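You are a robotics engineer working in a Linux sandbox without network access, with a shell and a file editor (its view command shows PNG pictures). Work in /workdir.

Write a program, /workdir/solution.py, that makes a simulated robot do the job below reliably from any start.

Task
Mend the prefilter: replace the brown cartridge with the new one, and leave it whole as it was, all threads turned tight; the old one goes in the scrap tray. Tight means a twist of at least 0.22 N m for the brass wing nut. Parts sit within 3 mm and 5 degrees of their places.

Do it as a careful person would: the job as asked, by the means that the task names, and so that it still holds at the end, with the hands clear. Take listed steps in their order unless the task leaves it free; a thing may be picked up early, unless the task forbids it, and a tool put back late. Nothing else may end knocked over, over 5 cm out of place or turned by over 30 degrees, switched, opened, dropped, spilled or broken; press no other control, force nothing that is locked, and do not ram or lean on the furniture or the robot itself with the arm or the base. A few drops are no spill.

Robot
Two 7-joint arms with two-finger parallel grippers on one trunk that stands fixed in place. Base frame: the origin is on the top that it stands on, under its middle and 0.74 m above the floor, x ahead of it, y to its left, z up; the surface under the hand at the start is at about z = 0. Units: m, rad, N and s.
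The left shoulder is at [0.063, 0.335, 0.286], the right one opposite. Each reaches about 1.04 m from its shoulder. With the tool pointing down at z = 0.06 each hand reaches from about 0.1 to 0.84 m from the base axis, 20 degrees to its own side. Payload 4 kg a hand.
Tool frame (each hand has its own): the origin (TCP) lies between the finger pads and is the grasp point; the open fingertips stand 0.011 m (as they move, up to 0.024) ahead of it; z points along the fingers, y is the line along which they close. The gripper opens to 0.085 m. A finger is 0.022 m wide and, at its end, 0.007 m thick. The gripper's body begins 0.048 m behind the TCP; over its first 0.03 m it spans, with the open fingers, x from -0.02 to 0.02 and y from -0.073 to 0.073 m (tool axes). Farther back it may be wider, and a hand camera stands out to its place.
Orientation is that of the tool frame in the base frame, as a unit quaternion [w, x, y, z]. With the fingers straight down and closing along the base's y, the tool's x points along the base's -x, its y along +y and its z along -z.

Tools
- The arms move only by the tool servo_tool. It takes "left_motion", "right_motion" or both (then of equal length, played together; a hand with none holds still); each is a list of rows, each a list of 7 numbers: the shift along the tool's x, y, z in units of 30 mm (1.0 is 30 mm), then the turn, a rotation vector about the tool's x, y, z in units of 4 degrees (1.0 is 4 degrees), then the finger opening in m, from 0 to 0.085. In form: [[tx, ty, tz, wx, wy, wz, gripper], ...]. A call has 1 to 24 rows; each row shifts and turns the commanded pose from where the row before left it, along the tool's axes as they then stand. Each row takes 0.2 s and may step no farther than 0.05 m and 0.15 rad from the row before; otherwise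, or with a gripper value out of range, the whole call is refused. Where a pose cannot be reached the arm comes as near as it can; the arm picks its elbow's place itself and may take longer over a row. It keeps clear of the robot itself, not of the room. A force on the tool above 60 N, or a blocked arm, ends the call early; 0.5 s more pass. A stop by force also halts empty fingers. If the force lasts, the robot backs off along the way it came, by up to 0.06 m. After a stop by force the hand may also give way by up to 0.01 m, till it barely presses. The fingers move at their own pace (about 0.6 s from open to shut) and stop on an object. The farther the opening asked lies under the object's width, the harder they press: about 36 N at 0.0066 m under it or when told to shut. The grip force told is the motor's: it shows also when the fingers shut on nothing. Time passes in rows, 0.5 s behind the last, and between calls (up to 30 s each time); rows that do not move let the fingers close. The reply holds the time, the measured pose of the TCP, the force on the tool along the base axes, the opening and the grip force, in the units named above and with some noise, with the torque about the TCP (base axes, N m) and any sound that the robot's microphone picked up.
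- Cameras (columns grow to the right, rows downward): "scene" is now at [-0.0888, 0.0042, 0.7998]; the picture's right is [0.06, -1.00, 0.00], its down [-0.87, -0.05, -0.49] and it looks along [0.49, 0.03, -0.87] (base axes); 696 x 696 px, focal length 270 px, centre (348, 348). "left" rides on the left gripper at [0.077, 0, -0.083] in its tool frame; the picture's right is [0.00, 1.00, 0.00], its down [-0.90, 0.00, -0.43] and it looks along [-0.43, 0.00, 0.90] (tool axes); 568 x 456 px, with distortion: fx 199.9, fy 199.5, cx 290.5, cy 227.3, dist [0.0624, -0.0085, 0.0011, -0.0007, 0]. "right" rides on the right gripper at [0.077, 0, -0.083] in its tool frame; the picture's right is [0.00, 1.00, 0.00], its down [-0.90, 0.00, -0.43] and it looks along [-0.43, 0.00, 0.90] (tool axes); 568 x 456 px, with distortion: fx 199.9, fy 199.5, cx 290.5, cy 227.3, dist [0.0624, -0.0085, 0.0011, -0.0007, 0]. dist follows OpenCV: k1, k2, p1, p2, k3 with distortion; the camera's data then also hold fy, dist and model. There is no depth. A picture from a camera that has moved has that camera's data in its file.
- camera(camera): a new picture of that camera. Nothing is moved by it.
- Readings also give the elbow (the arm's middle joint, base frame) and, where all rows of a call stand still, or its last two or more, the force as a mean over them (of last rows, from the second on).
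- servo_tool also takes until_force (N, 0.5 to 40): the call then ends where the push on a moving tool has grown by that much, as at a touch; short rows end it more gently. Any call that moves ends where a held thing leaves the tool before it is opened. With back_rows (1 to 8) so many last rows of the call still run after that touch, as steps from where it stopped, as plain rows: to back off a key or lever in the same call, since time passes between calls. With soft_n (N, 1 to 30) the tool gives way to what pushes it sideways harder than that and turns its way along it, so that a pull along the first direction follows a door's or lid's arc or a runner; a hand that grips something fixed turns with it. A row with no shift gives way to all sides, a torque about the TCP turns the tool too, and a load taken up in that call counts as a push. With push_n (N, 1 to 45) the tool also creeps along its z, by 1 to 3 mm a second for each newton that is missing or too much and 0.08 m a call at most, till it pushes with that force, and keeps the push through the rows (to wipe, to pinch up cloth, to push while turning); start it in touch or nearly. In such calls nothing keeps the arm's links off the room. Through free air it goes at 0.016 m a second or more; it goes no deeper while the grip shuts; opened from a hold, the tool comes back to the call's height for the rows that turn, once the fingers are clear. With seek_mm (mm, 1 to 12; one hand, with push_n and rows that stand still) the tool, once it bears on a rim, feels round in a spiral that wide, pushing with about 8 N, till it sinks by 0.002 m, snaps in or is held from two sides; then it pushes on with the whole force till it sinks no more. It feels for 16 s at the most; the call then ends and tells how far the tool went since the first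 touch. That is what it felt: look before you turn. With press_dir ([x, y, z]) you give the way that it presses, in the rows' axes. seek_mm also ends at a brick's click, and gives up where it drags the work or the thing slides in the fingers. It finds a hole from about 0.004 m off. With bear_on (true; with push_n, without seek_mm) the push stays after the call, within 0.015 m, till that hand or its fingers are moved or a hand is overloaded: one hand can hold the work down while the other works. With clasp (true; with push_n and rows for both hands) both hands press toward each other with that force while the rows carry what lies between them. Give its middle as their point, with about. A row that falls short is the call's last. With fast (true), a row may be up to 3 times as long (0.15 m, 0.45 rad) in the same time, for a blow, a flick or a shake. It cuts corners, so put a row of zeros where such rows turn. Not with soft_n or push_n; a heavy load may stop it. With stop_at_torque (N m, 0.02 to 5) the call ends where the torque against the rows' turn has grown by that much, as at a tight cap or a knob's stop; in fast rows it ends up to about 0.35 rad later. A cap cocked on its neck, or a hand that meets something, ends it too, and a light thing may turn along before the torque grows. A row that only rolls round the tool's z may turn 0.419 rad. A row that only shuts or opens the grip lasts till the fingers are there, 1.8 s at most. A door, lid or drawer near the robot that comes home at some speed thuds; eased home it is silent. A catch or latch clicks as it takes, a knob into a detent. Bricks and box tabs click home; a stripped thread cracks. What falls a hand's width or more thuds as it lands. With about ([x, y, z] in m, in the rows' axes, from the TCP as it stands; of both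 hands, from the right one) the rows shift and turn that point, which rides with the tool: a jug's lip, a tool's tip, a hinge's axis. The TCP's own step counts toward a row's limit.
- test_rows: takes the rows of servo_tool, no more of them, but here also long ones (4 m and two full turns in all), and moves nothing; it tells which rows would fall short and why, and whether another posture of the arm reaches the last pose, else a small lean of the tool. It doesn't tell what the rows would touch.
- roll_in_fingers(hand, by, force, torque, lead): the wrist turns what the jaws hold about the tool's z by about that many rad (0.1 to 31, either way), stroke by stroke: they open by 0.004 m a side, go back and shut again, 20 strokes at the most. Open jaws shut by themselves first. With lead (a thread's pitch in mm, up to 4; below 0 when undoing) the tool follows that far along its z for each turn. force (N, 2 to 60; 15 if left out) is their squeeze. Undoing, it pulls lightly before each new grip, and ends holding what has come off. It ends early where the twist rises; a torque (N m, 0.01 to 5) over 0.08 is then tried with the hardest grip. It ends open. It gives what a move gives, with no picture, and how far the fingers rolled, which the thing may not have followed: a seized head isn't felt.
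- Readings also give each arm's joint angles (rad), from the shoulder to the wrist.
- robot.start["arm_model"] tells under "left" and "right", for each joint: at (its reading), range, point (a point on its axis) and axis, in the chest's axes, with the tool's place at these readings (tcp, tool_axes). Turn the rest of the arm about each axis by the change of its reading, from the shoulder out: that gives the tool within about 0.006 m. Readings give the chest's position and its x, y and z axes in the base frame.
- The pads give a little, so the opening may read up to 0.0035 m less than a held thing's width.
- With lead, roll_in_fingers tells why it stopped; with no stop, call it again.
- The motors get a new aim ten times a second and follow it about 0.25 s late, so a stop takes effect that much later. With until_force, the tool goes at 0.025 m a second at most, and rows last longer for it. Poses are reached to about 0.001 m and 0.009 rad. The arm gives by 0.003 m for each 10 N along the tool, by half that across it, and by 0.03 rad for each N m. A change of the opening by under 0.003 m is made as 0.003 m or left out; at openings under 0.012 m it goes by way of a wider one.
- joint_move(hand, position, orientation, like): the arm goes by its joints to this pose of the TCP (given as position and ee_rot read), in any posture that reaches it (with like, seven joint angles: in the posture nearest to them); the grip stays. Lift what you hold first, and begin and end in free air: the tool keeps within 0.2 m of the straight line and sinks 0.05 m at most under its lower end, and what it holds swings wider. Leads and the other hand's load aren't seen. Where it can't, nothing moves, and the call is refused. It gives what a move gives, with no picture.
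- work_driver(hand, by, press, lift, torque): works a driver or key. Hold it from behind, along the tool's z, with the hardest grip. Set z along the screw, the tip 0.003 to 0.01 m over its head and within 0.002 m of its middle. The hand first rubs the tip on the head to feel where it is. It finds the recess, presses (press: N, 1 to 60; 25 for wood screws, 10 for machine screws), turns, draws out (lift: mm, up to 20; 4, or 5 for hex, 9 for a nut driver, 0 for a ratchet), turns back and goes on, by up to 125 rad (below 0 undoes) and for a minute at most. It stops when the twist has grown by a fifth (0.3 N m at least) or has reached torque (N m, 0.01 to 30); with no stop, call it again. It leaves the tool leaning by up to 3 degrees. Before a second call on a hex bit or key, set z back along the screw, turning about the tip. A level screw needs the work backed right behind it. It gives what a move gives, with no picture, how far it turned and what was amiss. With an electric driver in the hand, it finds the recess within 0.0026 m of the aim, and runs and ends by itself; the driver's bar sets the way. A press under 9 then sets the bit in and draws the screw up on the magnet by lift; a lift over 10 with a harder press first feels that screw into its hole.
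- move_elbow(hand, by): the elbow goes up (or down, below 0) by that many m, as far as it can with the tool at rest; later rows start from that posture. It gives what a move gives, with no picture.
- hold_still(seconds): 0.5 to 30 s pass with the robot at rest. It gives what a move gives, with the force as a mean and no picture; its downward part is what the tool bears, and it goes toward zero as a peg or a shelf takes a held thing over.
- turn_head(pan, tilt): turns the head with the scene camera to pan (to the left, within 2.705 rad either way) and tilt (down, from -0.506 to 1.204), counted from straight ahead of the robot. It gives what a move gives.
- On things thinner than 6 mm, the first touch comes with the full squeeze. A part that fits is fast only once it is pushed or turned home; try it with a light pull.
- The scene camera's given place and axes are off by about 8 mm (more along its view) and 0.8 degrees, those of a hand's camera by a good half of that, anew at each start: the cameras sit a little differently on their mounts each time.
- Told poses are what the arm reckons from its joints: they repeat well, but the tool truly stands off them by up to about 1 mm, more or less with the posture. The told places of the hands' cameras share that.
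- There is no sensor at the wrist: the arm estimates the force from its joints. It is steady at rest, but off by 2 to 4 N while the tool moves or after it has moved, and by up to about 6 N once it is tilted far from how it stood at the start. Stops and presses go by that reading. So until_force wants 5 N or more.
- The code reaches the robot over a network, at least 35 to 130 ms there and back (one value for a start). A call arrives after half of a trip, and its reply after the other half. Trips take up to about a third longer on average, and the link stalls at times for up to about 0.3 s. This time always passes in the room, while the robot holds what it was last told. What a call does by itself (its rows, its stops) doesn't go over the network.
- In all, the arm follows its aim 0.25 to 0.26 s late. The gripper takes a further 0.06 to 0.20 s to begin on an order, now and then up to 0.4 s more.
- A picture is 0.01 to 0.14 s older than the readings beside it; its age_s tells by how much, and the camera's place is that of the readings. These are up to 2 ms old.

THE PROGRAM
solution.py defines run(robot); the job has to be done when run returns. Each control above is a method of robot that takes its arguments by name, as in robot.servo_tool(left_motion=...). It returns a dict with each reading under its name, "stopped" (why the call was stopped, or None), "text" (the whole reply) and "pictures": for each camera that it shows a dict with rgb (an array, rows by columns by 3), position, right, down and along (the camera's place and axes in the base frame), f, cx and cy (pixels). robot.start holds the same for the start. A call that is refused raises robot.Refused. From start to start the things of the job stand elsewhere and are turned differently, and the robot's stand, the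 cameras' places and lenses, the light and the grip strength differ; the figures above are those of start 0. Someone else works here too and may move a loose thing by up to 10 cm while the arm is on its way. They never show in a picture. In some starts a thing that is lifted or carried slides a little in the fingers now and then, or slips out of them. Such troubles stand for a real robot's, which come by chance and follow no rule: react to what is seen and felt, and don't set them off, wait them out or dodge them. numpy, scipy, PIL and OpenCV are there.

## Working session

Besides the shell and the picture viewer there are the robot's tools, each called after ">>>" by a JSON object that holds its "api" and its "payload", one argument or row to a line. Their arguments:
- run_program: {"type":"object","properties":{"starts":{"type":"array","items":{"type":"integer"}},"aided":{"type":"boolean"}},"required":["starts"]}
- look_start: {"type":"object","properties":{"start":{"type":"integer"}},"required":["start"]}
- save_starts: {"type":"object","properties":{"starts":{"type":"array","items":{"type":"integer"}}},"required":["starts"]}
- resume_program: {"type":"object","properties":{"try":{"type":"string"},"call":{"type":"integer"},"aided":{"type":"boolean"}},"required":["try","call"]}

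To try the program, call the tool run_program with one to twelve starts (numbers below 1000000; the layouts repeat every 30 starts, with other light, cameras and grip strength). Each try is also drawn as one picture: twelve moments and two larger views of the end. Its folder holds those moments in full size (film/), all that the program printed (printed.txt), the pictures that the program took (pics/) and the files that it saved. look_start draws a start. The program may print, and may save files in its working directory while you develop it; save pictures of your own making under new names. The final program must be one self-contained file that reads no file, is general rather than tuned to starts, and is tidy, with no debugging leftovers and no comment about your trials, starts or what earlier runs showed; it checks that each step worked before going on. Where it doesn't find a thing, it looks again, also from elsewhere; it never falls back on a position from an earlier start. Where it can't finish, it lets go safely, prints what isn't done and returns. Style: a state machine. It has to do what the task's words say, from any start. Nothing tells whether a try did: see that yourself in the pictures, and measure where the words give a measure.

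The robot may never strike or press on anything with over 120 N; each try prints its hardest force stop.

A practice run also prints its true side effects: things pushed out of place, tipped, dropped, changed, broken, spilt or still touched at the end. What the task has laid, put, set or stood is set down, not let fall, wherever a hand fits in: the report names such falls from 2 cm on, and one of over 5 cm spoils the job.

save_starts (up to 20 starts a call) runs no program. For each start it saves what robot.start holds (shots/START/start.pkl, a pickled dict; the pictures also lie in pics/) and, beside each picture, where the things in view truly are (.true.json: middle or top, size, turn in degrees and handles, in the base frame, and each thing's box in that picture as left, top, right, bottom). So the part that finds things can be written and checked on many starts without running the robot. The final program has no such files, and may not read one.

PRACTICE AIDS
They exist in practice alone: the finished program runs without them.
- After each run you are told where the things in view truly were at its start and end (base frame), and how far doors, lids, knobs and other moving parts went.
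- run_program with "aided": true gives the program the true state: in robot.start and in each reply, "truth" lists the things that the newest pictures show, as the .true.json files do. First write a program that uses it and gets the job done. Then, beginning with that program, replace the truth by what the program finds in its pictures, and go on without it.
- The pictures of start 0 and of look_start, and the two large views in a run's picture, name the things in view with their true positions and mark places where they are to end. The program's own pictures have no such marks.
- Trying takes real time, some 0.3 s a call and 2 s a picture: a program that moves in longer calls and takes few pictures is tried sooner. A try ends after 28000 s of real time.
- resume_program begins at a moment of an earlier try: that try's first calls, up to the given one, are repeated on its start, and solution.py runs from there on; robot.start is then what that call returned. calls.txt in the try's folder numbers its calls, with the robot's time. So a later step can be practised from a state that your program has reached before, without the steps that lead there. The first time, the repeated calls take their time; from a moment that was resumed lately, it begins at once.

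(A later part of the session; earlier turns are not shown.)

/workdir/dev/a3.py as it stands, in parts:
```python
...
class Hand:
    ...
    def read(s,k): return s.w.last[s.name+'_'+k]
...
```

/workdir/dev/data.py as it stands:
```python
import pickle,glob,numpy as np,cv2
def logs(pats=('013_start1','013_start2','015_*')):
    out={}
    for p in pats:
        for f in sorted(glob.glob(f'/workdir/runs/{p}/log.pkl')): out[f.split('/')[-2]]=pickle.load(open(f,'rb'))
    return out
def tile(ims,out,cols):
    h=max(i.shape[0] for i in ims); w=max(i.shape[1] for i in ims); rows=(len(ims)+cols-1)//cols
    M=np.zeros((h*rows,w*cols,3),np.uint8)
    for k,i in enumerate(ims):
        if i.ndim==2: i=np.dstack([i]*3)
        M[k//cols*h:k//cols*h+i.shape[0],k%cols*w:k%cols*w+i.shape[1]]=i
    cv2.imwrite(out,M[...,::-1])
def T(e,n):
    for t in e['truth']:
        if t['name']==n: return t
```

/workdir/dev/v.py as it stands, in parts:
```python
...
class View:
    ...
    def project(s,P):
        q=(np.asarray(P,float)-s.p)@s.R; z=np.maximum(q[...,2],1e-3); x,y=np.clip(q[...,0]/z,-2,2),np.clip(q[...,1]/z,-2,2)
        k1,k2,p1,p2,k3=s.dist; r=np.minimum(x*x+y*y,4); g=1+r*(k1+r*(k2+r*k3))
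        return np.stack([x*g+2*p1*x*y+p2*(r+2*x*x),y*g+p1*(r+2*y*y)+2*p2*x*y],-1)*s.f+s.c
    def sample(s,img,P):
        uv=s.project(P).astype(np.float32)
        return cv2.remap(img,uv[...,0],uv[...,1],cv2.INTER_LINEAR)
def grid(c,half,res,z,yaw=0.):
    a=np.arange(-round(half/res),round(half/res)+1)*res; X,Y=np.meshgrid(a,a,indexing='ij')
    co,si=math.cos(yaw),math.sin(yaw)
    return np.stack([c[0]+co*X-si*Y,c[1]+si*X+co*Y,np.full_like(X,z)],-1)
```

View /workdir/dev/m1.png

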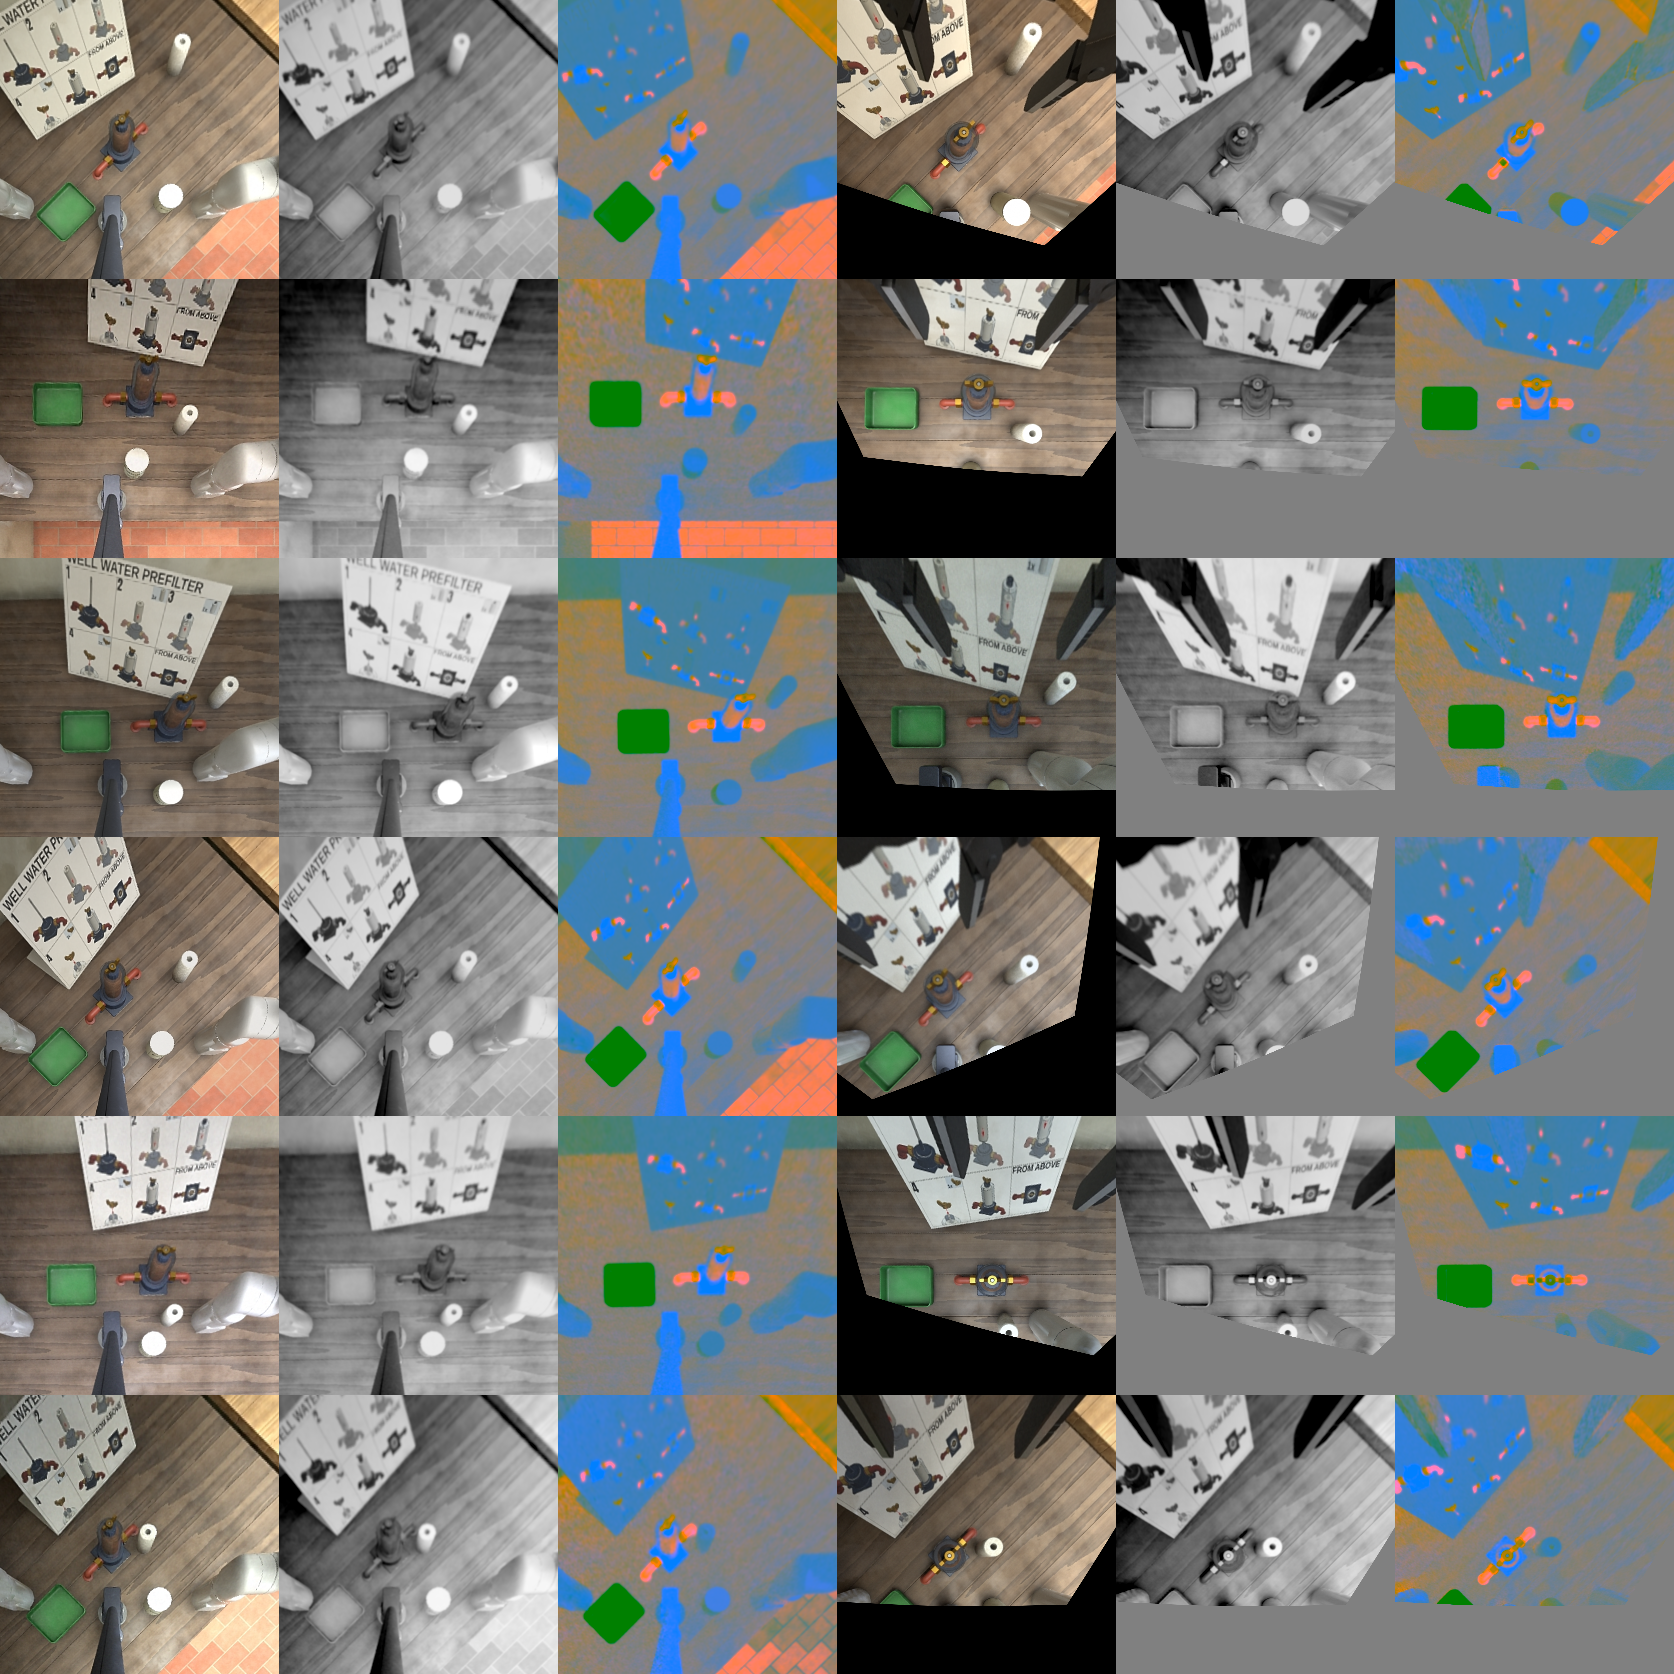

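```bash
cd /workdir; cat > dev/c3.py <<'E'
import sys; sys.path.insert(0,'dev')
from data import *; from v import *
import glob,pickle
def feat(rgb):
    l=np.log(cv2.GaussianBlur(rgb.astype(np.float32),(0,0),0.7)+4)
    return np.dstack([l[...,1],l[...,0]-l[...,1],l[...,1]-l[...,2]])
np.set_printoptions(precision=2,suppress=True,linewidth=200)
N,D,O,C='brass wing nut','clear filter dome','brown cartridge','cartridge'
S={}; J=[]
for f in sorted(glob.glob('runs/01[356]_*/log.pkl')):
    l=pickle.load(open(f,'rb'))
    for e in l:
        if e['cam']!='scene': J.append((e['cam'],e['read'][e['cam']+'_joint angles'],e['read'][e['cam']+'_position'],e['read'][e['cam']+'_ee_rot']))
        for tag,n,dz,r in [('calib',N,-.008,.007),('nut2_high',N,-.008,.007),('nut2_low',N,-.008,.007),('nut2_carried',N,-.008,.007),('dome2_high',D,0,.011),('dome2_low',D,0,.011),('dome2_high',D,-.02,.03),('dome_carried',D,0,.011),('old_on',O,0,.018),('old_put',O,0,.018),('old_carried',O,0,.018),('new_high',C,0,.018),('new_low',C,0,.018),('new_carried',C,0,.018)]:
            t=T(e,n)
            if e['tag']!=tag or not t: continue
            v=View(e['pic']); F=feat(v.rgb); G=grid(v.p,0.25,0.005,0); uv=v.project(G); ok=(uv[...,0]>0)&(uv[...,0]<v.rgb.shape[1])&(uv[...,1]>0)&(uv[...,1]<250)
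            w=np.median(v.sample(F,G)[ok],0)
            a=np.linspace(0,6.28,24); P=np.stack([t['centre'][0]+r*np.cos(a),t['centre'][1]+r*np.sin(a),0*a+t['foot_top_z'][1]+dz],-1)[None]
            S.setdefault((tag,r),[]).append(np.median(v.sample(F,P)[0],0)-w)
for k,a in S.items(): a=np.array(a); print(k,len(a),'min',a.min(0),'p10',np.percentile(a,10,0),'med',np.median(a,0),'max',a.max(0))
pickle.dump(J,open('dev/J.pkl','wb'))
for h,q,p,o in J[1:400:25]+[j for j in J if j[0]=='left'][1:40:8]:
    R=Rot.from_quat([*o[1:],o[0]]).as_matrix(); sh=np.array([0.06,0.33 if h=='left' else -0.33,0.286]); w=np.array(p)-0.3095*R[:,2]-sh
    az=math.atan2(w[1],w[0]); r=math.hypot(*w[:2]); d=np.linalg.norm(w); a,b=0.4208,0.3143
    q4=math.acos(min(1,(d*d-a*a-b*b)/(2*a*b))); q2=math.atan2(r,w[2])-math.atan2(b*math.sin(q4),a+b*math.cos(q4))
    print(h,np.array(q),'|',np.array([az,q2,q4]),Rot.from_matrix(Rot.from_euler('ZY',[az,q2+q4]).as_matrix().T@R).as_euler('ZYZ'))
E
python dev/c3.py
```

```text
('calib', 0.007) 147 min [-0.72 -0.14 -0.02] p10 [-0.44 -0.09  0.21] med [0.13 0.08 0.57] max [1.04 0.15 0.97]
('dome_carried', 0.011) 19 min [-4.51 -0.24 -0.32] p10 [-0.86 -0.24 -0.31] med [-0.56 -0.19 -0.25] max [ 0.   -0.07 -0.12]
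('old_on', 0.018) 19 min [-0.34  0.04  0.  ] p10 [-0.26  0.21  0.18] med [-0.13  0.22  0.2 ] max [-0.08  0.24  0.22]
('old_carried', 0.018) 18 min [-4.45 -0.14 -0.17] p10 [-0.94  0.17  0.11] med [-0.47  0.21  0.17] max [-0.3   0.27  0.26]
('old_put', 0.018) 18 min [-4.51 -0.14 -0.16] p10 [-0.34  0.2   0.2 ] med [-0.16  0.23  0.21] max [-0.01  0.26  0.24]
('new_high', 0.018) 18 min [ 0.59 -0.16 -0.15] p10 [ 0.73 -0.14 -0.14] med [ 0.87 -0.12 -0.08] max [ 0.93 -0.09 -0.07]
('new_low', 0.018) 17 min [ 0.57 -0.13 -0.1 ] p10 [ 0.63 -0.13 -0.09] med [ 0.75 -0.12 -0.08] max [ 0.87 -0.09 -0.06]
('new_carried', 0.018) 16 min [-0.16 -0.12 -0.08] p10 [ 0.05 -0.11 -0.07] med [ 0.4  -0.11 -0.07] max [ 0.54 -0.09 -0.04]
('dome2_high', 0.011) 19 min [-0.42 -0.25 -0.33] p10 [-0.16 -0.24 -0.32] med [-0.04 -0.21 -0.27] max [ 0.2  -0.05  0.05]
('dome2_high', 0.03) 19 min [-0.53 -0.12 -0.15] p10 [-0.35 -0.11 -0.13] med [-0.12 -0.1  -0.11] max [ 0.17 -0.07 -0.06]
('dome2_low', 0.011) 18 min [-1.11 -0.27 -0.36] p10 [-0.43 -0.26 -0.34] med [-0.14 -0.22 -0.28] max [0.24 0.07 0.08]
('nut2_high', 0.007) 14 min [-0.24 -0.14 -0.05] p10 [-0.02 -0.08  0.09] med [0.34 0.01 0.47] max [0.72 0.09 0.61]
('nut2_low', 0.007) 14 min [-0.68 -0.15  0.13] p10 [-0.31 -0.13  0.28] med [0.44 0.06 0.61] max [0.96 0.15 0.81]
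('nut2_carried', 0.007) 13 min [-0.97  0.08  0.44] p10 [-0.95  0.11  0.56] med [-0.68  0.15  0.94] max [-0.18  0.2   1.2 ]
right [ 0.22 -0.03  0.13  1.43  0.    1.74  2.75] | [ 0.1  -0.02  1.43] [0.   1.74 0.39]
right [ 0.22  0.47  0.02  1.16 -0.01  1.51  0.68] | [0.22 0.47 1.16] [0.   1.51 2.47]
right [ 0.85  0.46  0.03  1.34 -0.01  1.34 -1.58] | [0.83 0.47 1.34] [-0.    1.34 -1.55]
right [-0.81  0.74 -1.34  2.02  0.83  1.09  1.22] | [0.06 0.32 2.05] [0.   0.77 1.06]
right [ 0.28 -0.21 -0.34  2.22 -0.08  1.12  1.06] | [ 0.72 -0.2   2.23] [0.   1.11 2.22]
right [ 0.47 -0.03 -0.23  2.42  0.    0.77  0.81] | [ 0.71 -0.03  2.43] [-0.01  0.77  2.35]
left [ 0.97  0.63  0.02  1.44 -0.01  1.07  2.01] | [-0.96  0.63  1.44] [-0.    1.06 -1.14]
left [ 0.33 -0.01  0.14  1.42  0.    1.74  2.65] | [-0.2  -0.01  1.41] [-0.    1.74 -0.5 ]
right [-0.16  0.21 -0.01  2.43  0.01  0.49 -1.01] | [-0.15  0.22  2.43] [-0.01  0.49 -2.13]
right [ 0.81  0.29  0.02  1.7  -0.01  1.15 -1.15] | [0.8  0.29 1.7 ] [ 0.    1.15 -1.98]
right [ 0.05  0.52 -0.01  1.5   0.    1.12  1.41] | [0.06 0.52 1.5 ] [0.   1.13 1.74]
right [ 1.05  0.15 -0.09  1.6   0.02  1.39  1.48] | [1.13 0.15 1.6 ] [-0.    1.39  1.65]
right [ 1.07  0.25 -0.07  1.85  0.02  1.04  1.48] | [1.13 0.25 1.86] [-0.    1.04  1.65]
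right [ 0.2  -0.22  0.03  2.01  0.01  1.35  2.58] | [ 0.17 -0.22  2.01] [-0.    1.35  0.55]
right [ 0.48  0.19 -0.02  1.84  0.01  1.11  1.35] | [0.5  0.19 1.84] [0.   1.11 1.79]
right [0.66 0.23 0.   1.79 0.01 1.13 1.5 ] | [0.66 0.23 1.79] [-0.01  1.12  1.65]
left [ 1.09 -0.09  0.99  1.45  0.08  1.74  3.06] | [ 0.   -0.02  1.43] [-0.    1.74  0.  ]
left [ 1.48  0.7   0.34  1.34 -0.24  1.15  1.23] | [-1.3   0.69  1.33] [-0.    1.12 -2.1 ]
left [ 0.48  0.23  0.02  2.16 -0.    0.75  2.01] | [-0.47  0.24  2.16] [ 0.01  0.75 -1.15]
left [ 0.31 -0.01  0.11  1.42  0.01  1.74  2.64] | [-0.2  -0.01  1.41] [ 0.    1.74 -0.5 ]
left [ 0.3  -0.01  0.1   1.41  0.    1.74  2.65] | [-0.2  -0.01  1.41] [ 0.    1.74 -0.49]
```

```bash
cd /workdir; cat > dev/p.py <<'E'
import math
from dataclasses import dataclass

import cv2
import numpy as np
from scipy import ndimage, optimize
from scipy.spatial.transform import Rotation

PI = math.pi
UP = np.array([0.0, 0.0, 1.0])


def ramp(value, zero, one):
    return np.clip((value - zero) / (one - zero), 0.0, 1.0)


def heading(angle):
    return np.array([math.cos(angle), math.sin(angle)])


def at(xy, z):
    return np.array([xy[0], xy[1], z], float)


def offsets(reach, cell):
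    steps = np.arange(-round(reach / cell), round(reach / cell) + 1) * cell
    return np.meshgrid(steps, steps, indexing="ij")


def level_grid(centre, z, reach, cell):
    x, y = offsets(reach, cell)
    return np.stack([centre[0] + x, centre[1] + y, np.full_like(x, z)], -1)


class View:
    FINGER_ROW = 0.55

    def __init__(self, camera, picture, correction, wood=None):
        self.camera = camera
        self.told_place = np.array(picture["position"], float)
        self.told_axes = np.array([picture[k] for k in ("right", "down", "along")], float).T
        self.focal = np.array([picture["f"], picture.get("fy", picture["f"])])
        self.middle = np.array([picture["cx"], picture["cy"]])
        self.lens = np.array(picture.get("dist", np.zeros(5)), float)
        self.correct(correction)
        level = np.log(cv2.GaussianBlur(np.asarray(picture["rgb"], np.float32), (0, 0), 0.7) + 4)
        red, green, blue = np.moveaxis(level, -1, 0)
        tone = np.dstack([green, red - green, green - blue])
        self.clear = np.ones(green.shape, np.float32)
        if camera != "scene":
            self.clear[int(self.FINGER_ROW * len(green)):] = 0
        self.wood = self.wood_tone(tone, wood)
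        light, warm, yellow = np.moveaxis(tone - self.wood, -1, 0)
        cool = -(warm + yellow)
        self.maps = {
            "light": light,
            "gold": yellow - warm,
            "wood": ramp(np.hypot(warm, yellow), 0.12, 0.08) * ramp(light, 0.65, 0.5),
            "red": ramp(warm - abs(yellow), 0.12, 0.27),
            "green": ramp(-warm, 0.3, 0.45),
            "blue": ramp(cool, 0.26, 0.38) * ramp(yellow, -0.1, -0.17),
            "glass": ramp(cool, 0.05, 0.18) * ramp(light, 0.7, 0.5),
            "white": ramp(light + 2 * np.minimum(cool, 0.2), 0.45, 0.8) * ramp(cool, 0.02, 0.1) * ramp(cool, 0.48, 0.38),
            "brass": ramp(yellow - warm, 0.1, 0.3) * ramp(warm, -0.3, -0.2),
            "brown": ramp(np.minimum(warm, yellow), 0.06, 0.15) * ramp(yellow - warm, 0.25, 0.12),
        }

    def correct(self, correction):
        self.place = self.told_place + self.told_axes @ correction[:3]
        self.axes = self.told_axes @ Rotation.from_rotvec(correction[3:]).as_matrix()

    def wood_tone(self, tone, guess):
        table = level_grid((0.3, -0.1), 0.0, 0.4, 0.008)
        samples = self.sample(tone, table)[self.sample(self.clear, table) > 0.99]
        if len(samples) < 50:
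            return guess
        wood = np.median(samples, 0) if guess is None else guess
        for _ in range(3):
            alike = np.hypot(*(samples - wood).T[1:]) < 0.07
            if alike.sum() > 50:
                wood = np.median(samples[alike], 0)
        return wood

    def project(self, points):
        x, y, z = np.moveaxis((points - self.place) @ self.axes, -1, 0)
        x, y = (np.clip(v / np.maximum(z, 1e-6), -3, 3) for v in (x, y))
        k1, k2, p1, p2, k3 = self.lens
        r = np.minimum(x * x + y * y, 5.0)
        gain = 1 + r * (k1 + r * (k2 + r * k3))
        bent = [x * gain + 2 * p1 * x * y + p2 * (r + 2 * x * x),
                y * gain + 2 * p2 * x * y + p1 * (r + 2 * y * y)]
        return np.stack(bent, -1) * self.focal + self.middle

    def sample(self, image, points):
        pixels = self.project(points).astype(np.float32)
        return cv2.remap(image, pixels[..., 0], pixels[..., 1], cv2.INTER_LINEAR)

    def slide(self, point, z):
        """The point at height z that lies on the same line of sight."""
        return self.place + (point - self.place) * (z - self.place[2]) / (point[2] - self.place[2])


def smear(image, kernel):
    return cv2.filter2D(image, -1, kernel.astype(np.float32), borderType=cv2.BORDER_REPLICATE)


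def find_hole(view, hole, rim, colour, near, reach, shade="light"):
    cell = max(hole / 16, reach / 150)
    radius = np.hypot(*offsets(rim, cell))
    disc = (radius <= rim) / np.sum(radius <= rim)
    step = np.clip((radius - hole) / (0.25 * hole), -1, 1)
    step -= np.sum(step * disc)
    step /= math.sqrt(np.sum(step ** 2 * disc))
    grid = level_grid(near, near[2], reach + rim, cell)
    patch = view.sample(view.maps[shade], grid)
    spread = smear(patch ** 2, disc) - smear(patch, disc) ** 2
    match = smear(patch, step * disc) / np.sqrt(spread + 0.03 ** 2)
    if colour:
        face = disc * (radius > 1.2 * hole)
        match *= smear(view.sample(view.maps[colour], grid), face / face.sum()) > 0.3
    match *= np.linalg.norm(grid - near, axis=-1) <= reach
    best = np.unravel_index(match.argmax(), match.shape)
    return grid[best], match[best]


def box(x0, x1, y0, y1):
    return lambda x, y: (x0 <= x) & (x <= x1) & (y0 <= abs(y)) & (abs(y) <= y1)


def boxes(x0, x1, y0, y1):
    return lambda x, y: box(x0, x1, y0, y1)(abs(x), y)


def band(inner, outer):
    return lambda x, y: (inner <= np.hypot(x, y)) & (np.hypot(x, y) <= outer)


@dataclass(frozen=True)
class Pattern:
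    z: float
    size: float
    period: float
    patches: tuple


def share(views, colour, points):
    seen = sum(view.sample(view.clear, points) for view in views)
    return sum(view.sample(view.maps[colour] * view.clear, points) for view in views) / np.maximum(seen, 1)


def scan(views, pattern, centre, reach, cell, turns=24):
    grid = level_grid(centre, pattern.z, reach + pattern.size, cell)
    maps = {colour: share(views, colour, grid) for colour in {patch[0] for patch in pattern.patches}}
    x, y = offsets(pattern.size, cell)
    yaws = np.arange(max(1, round(turns * pattern.period / PI))) * PI / turns
    scores = []
    for yaw in yaws:
        c, s = heading(yaw)
        kernels = dict.fromkeys(maps, 0.0)
        for colour, weight, shape in pattern.patches:
            inside = shape(c * x + s * y, c * y - s * x)
            kernels[colour] = kernels[colour] + weight * inside / max(inside.sum(), 1)
        scores.append(sum(smear(maps[colour], kernels[colour]) for colour in maps))
    score = np.max(scores, 0) * (np.linalg.norm(grid[..., :2] - centre[:2], axis=-1) <= reach)
    return score, grid, yaws[np.argmax(scores, 0)]


def best(views, pattern, centre, reach, cell, turns=24):
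    score, grid, yaw = scan(views, pattern, np.asarray(centre), reach, cell, turns)
    i = np.unravel_index(score.argmax(), score.shape)
    return score[i], grid[i][:2], yaw[i]


FILTER = Pattern(0.03, 0.13, PI, (("red", 0.7, boxes(0.08, 0.12, 0, 0.009)), ("red", -0.7, boxes(0.08, 0.12, 0.025, 0.04)), ("blue", 0.5, boxes(0, 0.04, 0, 0.04))))
TRAY = Pattern(0.02, 0.11, PI, (("green", 1.0, boxes(0, 0.083, 0, 0.068)), ("wood", -1.0, boxes(0, 0.083, 0, 0.068))))
CART = Pattern(0.11, 0.04, 0, (("white", 1.0, band(0.013, 0.023)), ("white", -0.5, band(0, 0.007)), ("white", -0.7, band(0.031, 0.04))))
WINGS = Pattern(0.015, 0.03, PI, (("brass", 0.5, band(0.005, 0.009)), ("brass", 0.5, boxes(0.011, 0.025, 0, 0.003)), ("brass", -1.0, boxes(0.011, 0.025, 0.006, 0.012))))


def calibrate(views, marks, z):
    pixels = [view.project(mark) for view, mark in zip(views, marks)]
    expected = np.array([0.004] * 3 + [0.007] * 3)

    def misfit(guess):
        for view in views:
            view.correct(guess[:6])
        errors = [(view.project(at(guess[6:], z)) - pixel) / 0.4 for view, pixel in zip(views, pixels)]
        return np.concatenate([*errors, guess[:6] / expected])

    start = np.concatenate([np.zeros(6), np.median(marks, 0)[:2]])
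    fit = optimize.least_squares(misfit, start, x_scale=0.005, loss="soft_l1", f_scale=2.0)
    return fit.x[:6], fit.x[6:], misfit(fit.x)[:-6] * 0.4
E
cat > dev/t1.py <<'E'
import sys,glob,pickle,time; sys.path.insert(0,'dev')
from p import *
from data import T
np.set_printoptions(precision=1,suppress=True,linewidth=200)
N,D,O,C='brass wing nut','clear filter dome','brown cartridge','cartridge'
Z=np.zeros(6)
def dang(a,b,per=180): return (math.degrees(a)-b+per/2)%per-per/2
for f in sorted(glob.glob('runs/01[356]_*/log.pkl')):
    l=pickle.load(open(f,'rb'))
    if len(l)<10: continue
    TT={}
    for e in l[:10][::-1]:
        for t in e['truth']: TT[t['name']]=t
    c=np.array(TT[N]['centre'][:2]); t0=time.time()
    sv=[View(e['cam'],e['pic'],Z) for e in l[:3]]
    s,xy,yaw=best(sv,FILTER,(0.3,-0.05),0.45,0.004); out=f"{f[5:16]} F {s:.2f} {(xy-c)*1e3} {dang(yaw,TT[N]['yaw']):.0f}"
    s,xy,yaw=best(sv,TRAY,(0.3,-0.05),0.6,0.005); out+=f" T {s:.2f} {(xy-TT['scrap']['top'][:2])*1e3} {dang(yaw,TT['scrap']['yaw']):.0f}"
    cv=[View(e['cam'],e['pic'],Z,sv[2].wood) for e in l[3:10]]
    r=[find_hole(v,0.0043,0.008,'brass',at(c,0.206),0.03,'gold') for v in cv]
    fix,ax,res=calibrate(cv,[m for m,_ in r],0.206)
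    out+=f" ring {min(s for _,s in r):.2f} ax {(ax-c)*1e3} res {abs(res).max():.2f} fix {fix*1e3}"
    sv[2].correct(fix)
    s,xy,yaw=best(sv+cv,CART,(0.3,-0.05),0.6,0.003); out+=f" C {s:.2f} {(xy-TT[C]['centre'][:2])*1e3}"
    from dataclasses import replace
    s,xy,yaw=best([v for v in cv if np.linalg.norm(v.place[:2]-ax)<0.025],replace(WINGS,z=0.207),ax,0.001,0.0005,90); out+=f" W {s:.2f} {dang(yaw,TT[N]['yaw']):.0f}"
    print(out,f'{time.time()-t0:.1f}s')
E
python dev/t1.py
```

```text
013_start1/ F 0.93 [-3. -2.] 0 T 0.98 [-0. -3.] 0 ring 0.86 ax [-0.7 -0.6] res 0.34 fix [ 1.9  0.  -3.2 -0.2  1.7 -2. ] C 0.63 [-2. -0.] W 0.88 1 1.0s
013_start2/ F 0.74 [-504.   22.] 15 T 0.96 [10.  5.] 0 ring 0.92 ax [0.5 0.1] res 0.39 fix [-1.1 -1.9 -0.9 -0.3  6.  -7.2] C 0.66 [-1.  2.] W 1.00 0 1.0sTraceback (most recent call last):
  File "/workdir/dev/t1.py", line 25, in <module>
    s,xy,yaw=best([v for v in cv if np.linalg.norm(v.place[:2]-ax)<0.025],replace(WINGS,z=0.207),ax,0.001,0.0005,90); out+=f" W {s:.2f} {dang(yaw,TT[N]['yaw']):.0f}"
             ~~~~^^^^^^^^^^^^^^^^^^^^^^^^^^^^^^^^^^^^^^^^^^^^^^^^^^^^^^^^^^^^^^^^^^^^^^^^^^^^^^^^^^^^^^^^^^^^^^^^^^^
  File "/workdir/dev/p.py", line 169, in best
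    score, grid, yaw = scan(views, pattern, np.asarray(centre), reach, cell, turns)
                       ~~~~^^^^^^^^^^^^^^^^^^^^^^^^^^^^^^^^^^^^^^^^^^^^^^^^^^^^^^^^
  File "/workdir/dev/p.py", line 164, in scan
    score = np.max(scores, 0) * (np.linalg.norm(grid[..., :2] - centre[:2], axis=-1) <= reach)
            ~~~~~~~~~~~~~~~~~~^~~~~~~~~~~~~~~~~~~~~~~~~~~~~~~~~~~~~~~~~~~~~~~~~~~~~~~~~~~~~~~~
ValueError: operands could not be broadcast together with shapes (4,1) (125,125) 
```

```bash
cd /workdir; python - <<'E'
s=open('dev/p.py').read()
s=s.replace('''("red", -0.7, boxes(0.08, 0.12, 0.025, 0.04)), ("blue", 0.5, boxes(0, 0.04, 0, 0.04))''','''("red", -1.5, boxes(0.0, 0.13, 0.06, 0.09)), ("red", -0.7, boxes(0.08, 0.12, 0.025, 0.04)), ("blue", 0.5, boxes(0, 0.04, 0, 0.04))''').replace('Pattern(0.03, 0.13,','Pattern(0.03, 0.16,')
open('dev/p.py','w').write(s)
s=open('dev/t1.py').read()
s=s.replace("[v for v in cv if np.linalg.norm(v.place[:2]-ax)<0.025]","[cv[2]]")
s=s.replace("s,xy,yaw=best(sv,FILTER,(0.3,-0.05),0.45,0.004); out=f\"{f[5:16]} F {s:.2f}","sc,G,_=scan(sv,FILTER,np.array((0.3,-0.05)),0.45,0.004); s2=sc[np.linalg.norm(G[...,:2]-c,axis=-1)>0.06].max(); s,xy,yaw=best(sv,FILTER,(0.3,-0.05),0.45,0.004); out=f\"{f[5:16]} F {s:.2f}/{s2:.2f}")
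s=s.replace("s,xy,yaw=best(sv+cv,CART,(0.3,-0.05),0.6,0.003); out+=f\" C {s:.2f}","sc,G,_=scan(sv+cv,CART,np.array((0.3,-0.05)),0.6,0.003); s2=sc[np.linalg.norm(G[...,:2]-TT[C]['centre'][:2],axis=-1)>0.04].max(); s,xy,yaw=best(sv+cv,CART,(0.3,-0.05),0.6,0.003); out+=f\" C {s:.2f}/{s2:.2f}")
open('dev/t1.py','w').write(s)
E
python dev/t1.py
```

```text
013_start1/ F 0.93/0.50 [-3. -2.] 0 T 0.98 [-0. -3.] 0 ring 0.86 ax [-0.7 -0.6] res 0.34 fix [ 1.9  0.  -3.2 -0.2  1.7 -2. ] C 0.63/0.33 [-2. -0.] W 0.88 1 1.3s
013_start2/ F 0.65/0.57 [ 8. 10.] 0 T 0.96 [10.  5.] 0 ring 0.92 ax [0.5 0.1] res 0.39 fix [-1.1 -1.9 -0.9 -0.3  6.  -7.2] C 0.66/0.32 [-1.  2.] W 1.00 0 1.4s
013_start4/ F 0.77/0.42 [-6. -2.] 0 T 0.99 [-15.  -5.] 0 ring 0.93 ax [ 0.1 -0.2] res 0.28 fix [-2.5 -2.5  0.8 -0.1  0.1  0.8] C 0.57/0.29 [-6. -2.] W 0.99 0 1.3s
015_start3/ F 0.74/0.57 [-8.  2.] 0 T 0.99 [-5.  0.] 0 ring 0.60 ax [-0.5 -0.4] res 0.76 fix [-1.8  2.8  4.9 -6.3 11.5 -1.9] C 0.83/0.31 [-1.  1.] W 0.99 -2 1.3s
015_start4/ F 0.69/0.41 [-10.  -2.] 0 T 0.77 [-25.  -5.] 0 ring 0.93 ax [ 0.5 -0.1] res 0.40 fix [-2.2 -2.4  1.1 -1.7 -0.8  1. ] C 0.67/0.30 [-3.  1.] W 0.99 0 1.4s
015_start5/ F 0.71/0.56 [ 4. 10.] 0 T 0.97 [ 5. 10.] 0 ring 0.84 ax [1.2 0.3] res 0.51 fix [-1.7  2.2 -4.5  2.3  2.4 -2.1] C 0.58/0.29 [ 1. -0.] W 0.93 -2 1.3s
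015_start6/ F 0.95/0.49 [ 1. -9.] 0 T 0.98 [ 5. -8.] 0 ring 0.42 ax [ 1.  -0.7] res 4.39 fix [-1.8  0.7 -5.5 -5.2 -6.7  8.4] C 0.58/0.31 [-4.  3.] W 0.99 -1 1.4s
015_start7/ F 0.95/0.57 [ 2. -4.] 0 T 0.99 [5. 0.] 0 ring 0.92 ax [-0.3 -0.3] res 0.21 fix [ 1.3 -1.2 -0.8 -1.1  2.6  1. ] C 0.63/0.21 [-0.  0.] W 1.00 0 1.3s
015_start8/ F 0.73/0.56 [0. 6.] 0 T 0.99 [-0.  5.] 0 ring 0.96 ax [-0.4 -0.1] res 0.17 fix [-3.2 -0.4 10.  -5.4  0.2  1.5] C 0.75/0.28 [-1.  0.] W 0.99 0 1.4s
016_start10 F 0.67/0.57 [-4. 10.] 0 T 0.98 [-0.  5.] 0 ring 0.87 ax [-0.2  0.6] res 0.35 fix [-2.8 -0.6 -7.  -5.8 -6.1 -4. ] C 0.57/0.28 [-1.  1.] W 1.00 0 1.3s
016_start11 F 0.96/0.47 [1. 2.] 0 T 1.00 [-0.  7.] 0 ring 0.88 ax [-0.5  0. ] res 0.42 fix [ 2.7 -1.6  0.9 -4.4 -0.7 -2.5] C 0.80/0.34 [-1. -1.] W 0.99 -1 1.3s
016_start12 F 0.76/0.58 [-8.  2.] 0 T 0.99 [-5. -5.] 0 ring 0.85 ax [-0.2  0.2] res 0.26 fix [  1.   -1.4   2.  -11.    0.6   0.9] C 0.56/0.27 [-5.  2.] W 1.00 0 1.3s
016_start13 F 0.76/0.54 [-2. -0.] 0 T 0.97 [ 0. -5.] 0 ring 0.91 ax [0.4 0.4] res 0.48 fix [ 1.2 -0.5  5.8  3.6 -0.4  4.1] C 0.87/0.27 [ 2. -1.] W 0.99 0 1.3s
016_start14 F 0.91/0.44 [1. 2.] 0 T 0.98 [-0. -3.] 0 ring 0.91 ax [-0.8 -0.1] res 0.19 fix [-2.3 -0.7  5.  -2.3 -3.8 -1.3] C 0.71/0.32 [-2. -0.] W 0.99 1 1.4s
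016_start15 F 0.71/0.57 [-8.  2.] 0 T 1.00 [-0.  5.] 0 ring 0.91 ax [ 0.5 -0.1] res 0.25 fix [-0.8  2.4  5.5 -0.8  1.6  2.6] C 0.64/0.26 [-2.  1.] W 0.99 0 1.4s
016_start16 F 0.94/0.51 [ 2. -0.] 0 T 0.91 [0. 0.] 0 ring 0.40 ax [-0.3  0.4] res 2.87 fix [ 4.6 -1.2  0.7  0.7 -7.   1.4] C 0.84/0.21 [3. 2.] W 0.97 0 1.4s
016_start17 F 0.90/0.49 [5. 3.] 0 T 0.98 [15. -3.] 0 ring 0.56 ax [-0.5  0.2] res 0.97 fix [-1.  -0.6 -6.6 -2.  -3.3 -4.4] C 0.56/0.37 [-2.  0.] W 0.99 -1 1.4s
016_start18 F 0.76/0.56 [-4. -2.] 0 T 1.00 [-0. -5.] 0 ring 0.85 ax [0.4 0.5] res 0.22 fix [-3.1 -4.1 -3.  -2.9  0.3  1.3] C 0.66/0.49 [-3.  1.] W 0.99 0 1.4s
016_start19 F 0.67/0.58 [ 0. -6.] 0 T 1.00 [10.  0.] 0 ring 0.92 ax [1.4 0.3] res 0.33 fix [ 1.5 -3.1 -8.   5.5  6.1  0.3] C 0.66/0.29 [ 1. -2.] W 1.00 0 1.4s
016_start20 F 0.91/0.47 [ 5. -5.] 0 T 0.98 [10. -3.] 0 ring 0.92 ax [-0.1  0. ] res 0.24 fix [ 3.5 -4.5  6.   2.9  4.   1.4] C 0.80/0.34 [-1. -2.] W 0.99 1 1.4s
016_start9/ F 0.94/0.56 [0. 6.] 0 T 0.99 [0. 0.] 0 ring 0.92 ax [ 0.  -0.7] res 0.31 fix [-1.7 -0.9  8.1 -0.8 -4.6 -5.8] C 0.67/0.29 [1. 3.] W 0.99 0 1.3s
```

```bash
cd /workdir; python - <<'E'
s=open('dev/p.py').read()
a=s.index("    scores = []\n"); b=s.index("    score = np.max(scores")
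s=s[:a]+'''    scores = np.ones((len(yaws), *grid.shape[:2]), np.float32)
    for score, yaw in zip(scores, yaws):
        c, s = heading(yaw)
        for colour, wanted, shape in pattern.patches:
            inside = shape(c * x + s * y, c * y - s * x)
            found = smear(maps[colour], inside / max(inside.sum(), 1))
            score *= found if wanted else 1 - found
'''+s[b:]
a=s.index("FILTER = Pattern"); b=s.index("def calibrate")
s=s[:a]+'''FILTER = Pattern(0.03, 0.13, PI, (("red", True, box(0.08, 0.12, 0, 0.009)), ("red", True, box(-0.12, -0.08, 0, 0.009)), ("red", False, boxes(0.08, 0.12, 0.025, 0.04)), ("blue", True, boxes(0, 0.04, 0, 0.04))))
TRAY = Pattern(0.02, 0.11, PI, (("green", True, boxes(0, 0.083, 0, 0.068)), ("wood", False, boxes(0, 0.083, 0, 0.068))))
CART = Pattern(0.11, 0.04, 0, (("white", True, band(0.013, 0.023)), ("white", False, band(0, 0.007)), ("white", False, band(0.031, 0.04))))
WINGS = Pattern(0.015, 0.03, PI, (("brass", True, band(0.005, 0.009)), ("brass", True, boxes(0.011, 0.025, 0, 0.003)), ("brass", False, boxes(0.011, 0.025, 0.006, 0.012))))


def carve(views):
    ground = level_grid((0.3, -0.1), 0.0, 0.7, 0.01)
    bare = [cv2.erode(view.maps["wood"] * view.clear, np.ones((3, 3))) for view in views]
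    standing = np.ones(ground.shape[:2], bool)
    H = np.zeros(ground.shape[:2])
    for z in np.arange(0.0, 0.45, 0.02):
        points = ground + z * UP
        free = sum(view.sample(mask, points) for view, mask in zip(views, bare))
        seen = sum(view.sample(view.clear, points) for view in views)
        standing &= free < np.clip(0.25 * seen, 0.6, 1.5)
        H[standing] = z + 0.02
    return H


'''+s[b:]
open('dev/p.py','w').write(s)
s=open('dev/t1.py').read()
s=s.replace("    print(out,","""    H=carve(sv+cv); im=np.dstack([np.where(H>0,80+H*400,0).clip(0,255)]*3).astype(np.uint8).repeat(3,0).repeat(3,1)
    for n,t in TT.items():
        if 'centre' in t:
            a=math.radians(t['yaw']); u=heading(a)*t['size'][0]/2; v=heading(a+PI/2)*t['size'][1]/2; q=np.array(t['centre'][:2])+np.array([u+v,u-v,-u-v,v-u])
            cv2.polylines(im,[np.int32(((q-[0.3,-0.1]+0.705)*300)[:,::-1])],True,(255,0,0))
    ims.append(im[::-1,::-1])
    print(out,""").replace("Z=np.zeros(6)","Z=np.zeros(6); ims=[]")+"from data import tile\ntile(ims[1:17],'dev/m1.png',4)\n"
s=s.replace("fix,ax,res=calibrate(cv,[m for m,_ in r],0.206)","ok=[i for i in range(7) if r[i][1]>0.7]; fix,ax,res=calibrate([cv[i] for i in ok],[r[i][0] for i in ok],0.206); [v.correct(fix) for v in cv]")
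s=s.replace("ring {min(s for _,s in r):.2f}","ring {len(ok)}").replace(" fix {fix*1e3}","")
open('dev/t1.py','w').write(s)
E
python dev/t1.py
```

```text
013_start1/ F 0.48/0.00 [-3. -6.] 0 T 0.98 [-0. -3.] 0 ring 7 ax [-0.7 -0.6] res 0.34 C 0.43/0.36 [ 1. -0.] W 0.86 1 2.3s
013_start2/ F 0.28/0.28 [-452.   22.] -15 T 0.96 [10.  5.] 0 ring 7 ax [0.5 0.1] res 0.39 C 0.52/0.31 [-1.  2.] W 0.99 0 2.2s
013_start4/ F 0.31/0.01 [-10.  -2.] 0 T 0.99 [-15.  -5.] 0 ring 7 ax [ 0.1 -0.2] res 0.28 C 0.33/0.31 [-6. -2.] W 0.98 0 2.1s
015_start3/ F 0.25/0.21 [-8.  2.] 0 T 0.99 [-5.  0.] 0 ring 6 ax [-0.5 -0.6] res 0.28 C 0.72/0.32 [-1.  1.] W 0.99 0 2.2s
015_start4/ F 0.23/0.01 [-10.  -2.] 0 T 0.77 [-25.  -5.] 0 ring 7 ax [ 0.5 -0.1] res 0.40 C 0.53/0.31 [0. 1.] W 0.99 0 2.2s
015_start5/ F 0.25/0.25 [-488.   42.] -30 T 0.97 [ 5. 10.] 0 ring 7 ax [1.2 0.3] res 0.51 C 0.43/0.33 [ 1. -0.] W 0.93 -2 2.2s
015_start6/ F 0.51/0.00 [ 1. -9.] 0 T 0.98 [ 5. -8.] 0 ring 6 ax [ 0.6 -0.6] res 0.43 C 0.51/0.36 [-1.  3.] W 0.99 -1 2.2s
015_start7/ F 0.52/0.00 [ 2. -4.] 0 T 0.99 [5. 0.] 0 ring 7 ax [-0.3 -0.3] res 0.21 C 0.46/0.24 [-0.  0.] W 1.00 0 2.3s
015_start8/ F 0.29/0.29 [-480.  106.] -30 T 0.99 [-0.  5.] 0 ring 7 ax [-0.4 -0.1] res 0.17 C 0.63/0.29 [-1.  0.] W 0.99 0 2.2s
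016_start10 F 0.27/0.27 [-496.   42.] -30 T 0.98 [-0.  5.] 0 ring 7 ax [-0.2  0.6] res 0.35 C 0.44/0.28 [-1.  1.] W 1.00 0 2.2s
016_start11 F 0.54/0.00 [1. 2.] 0 T 1.00 [-0.  7.] 0 ring 7 ax [-0.5  0. ] res 0.42 C 0.69/0.36 [-1. -1.] W 0.99 -1 2.2s
016_start12 F 0.27/0.23 [-8.  2.] 0 T 0.99 [-5. -5.] 0 ring 7 ax [-0.2  0.2] res 0.26 C 0.39/0.30 [-5.  2.] W 0.99 0 2.2s
016_start13 F 0.26/0.14 [-2. -0.] 0 T 0.97 [ 0. -5.] 0 ring 7 ax [0.4 0.4] res 0.48 C 0.78/0.30 [ 2. -1.] W 0.99 0 2.2s
016_start14 F 0.48/0.01 [1. 2.] 0 T 0.98 [-0. -3.] 0 ring 7 ax [-0.8 -0.1] res 0.19 C 0.58/0.35 [-2. -0.] W 0.99 1 2.2s
016_start15 F 0.26/0.26 [-472.    6.] -15 T 1.00 [-0.  5.] 0 ring 7 ax [ 0.5 -0.1] res 0.25 C 0.46/0.28 [-2.  1.] W 0.99 0 2.3s
016_start16 F 0.50/0.00 [ 2. -0.] 0 T 0.91 [0. 0.] 0 ring 6 ax [-0.4  0.5] res 0.22 C 0.74/0.26 [-0.  2.] W 0.94 0 2.2s
016_start17 F 0.45/0.00 [5. 3.] 0 T 0.98 [15. -3.] 0 ring 5 ax [-0.6  0.3] res 0.22 C 0.43/0.40 [-2.  0.] W 0.97 -1 2.1s
016_start18 F 0.28/0.28 [-496.  110.] -30 T 1.00 [-0. -5.] 0 ring 7 ax [0.4 0.5] res 0.22 C 0.50/0.44 [-3.  1.] W 0.99 0 2.1s
016_start19 F 0.24/0.24 [-500.  114.] -30 T 1.00 [10.  0.] 0 ring 7 ax [1.4 0.3] res 0.33 C 0.50/0.31 [1. 1.] W 0.99 0 2.2s
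016_start20 F 0.45/0.00 [ 5. -5.] 0 T 0.98 [10. -3.] 0 ring 7 ax [-0.1  0. ] res 0.24 C 0.68/0.35 [-1. -2.] W 0.99 1 2.2s
016_start9/ F 0.50/0.00 [0. 6.] 0 T 0.99 [0. 0.] 0 ring 7 ax [ 0.  -0.7] res 0.31 C 0.50/0.29 [1. 0.] W 0.99 0 2.2s
```

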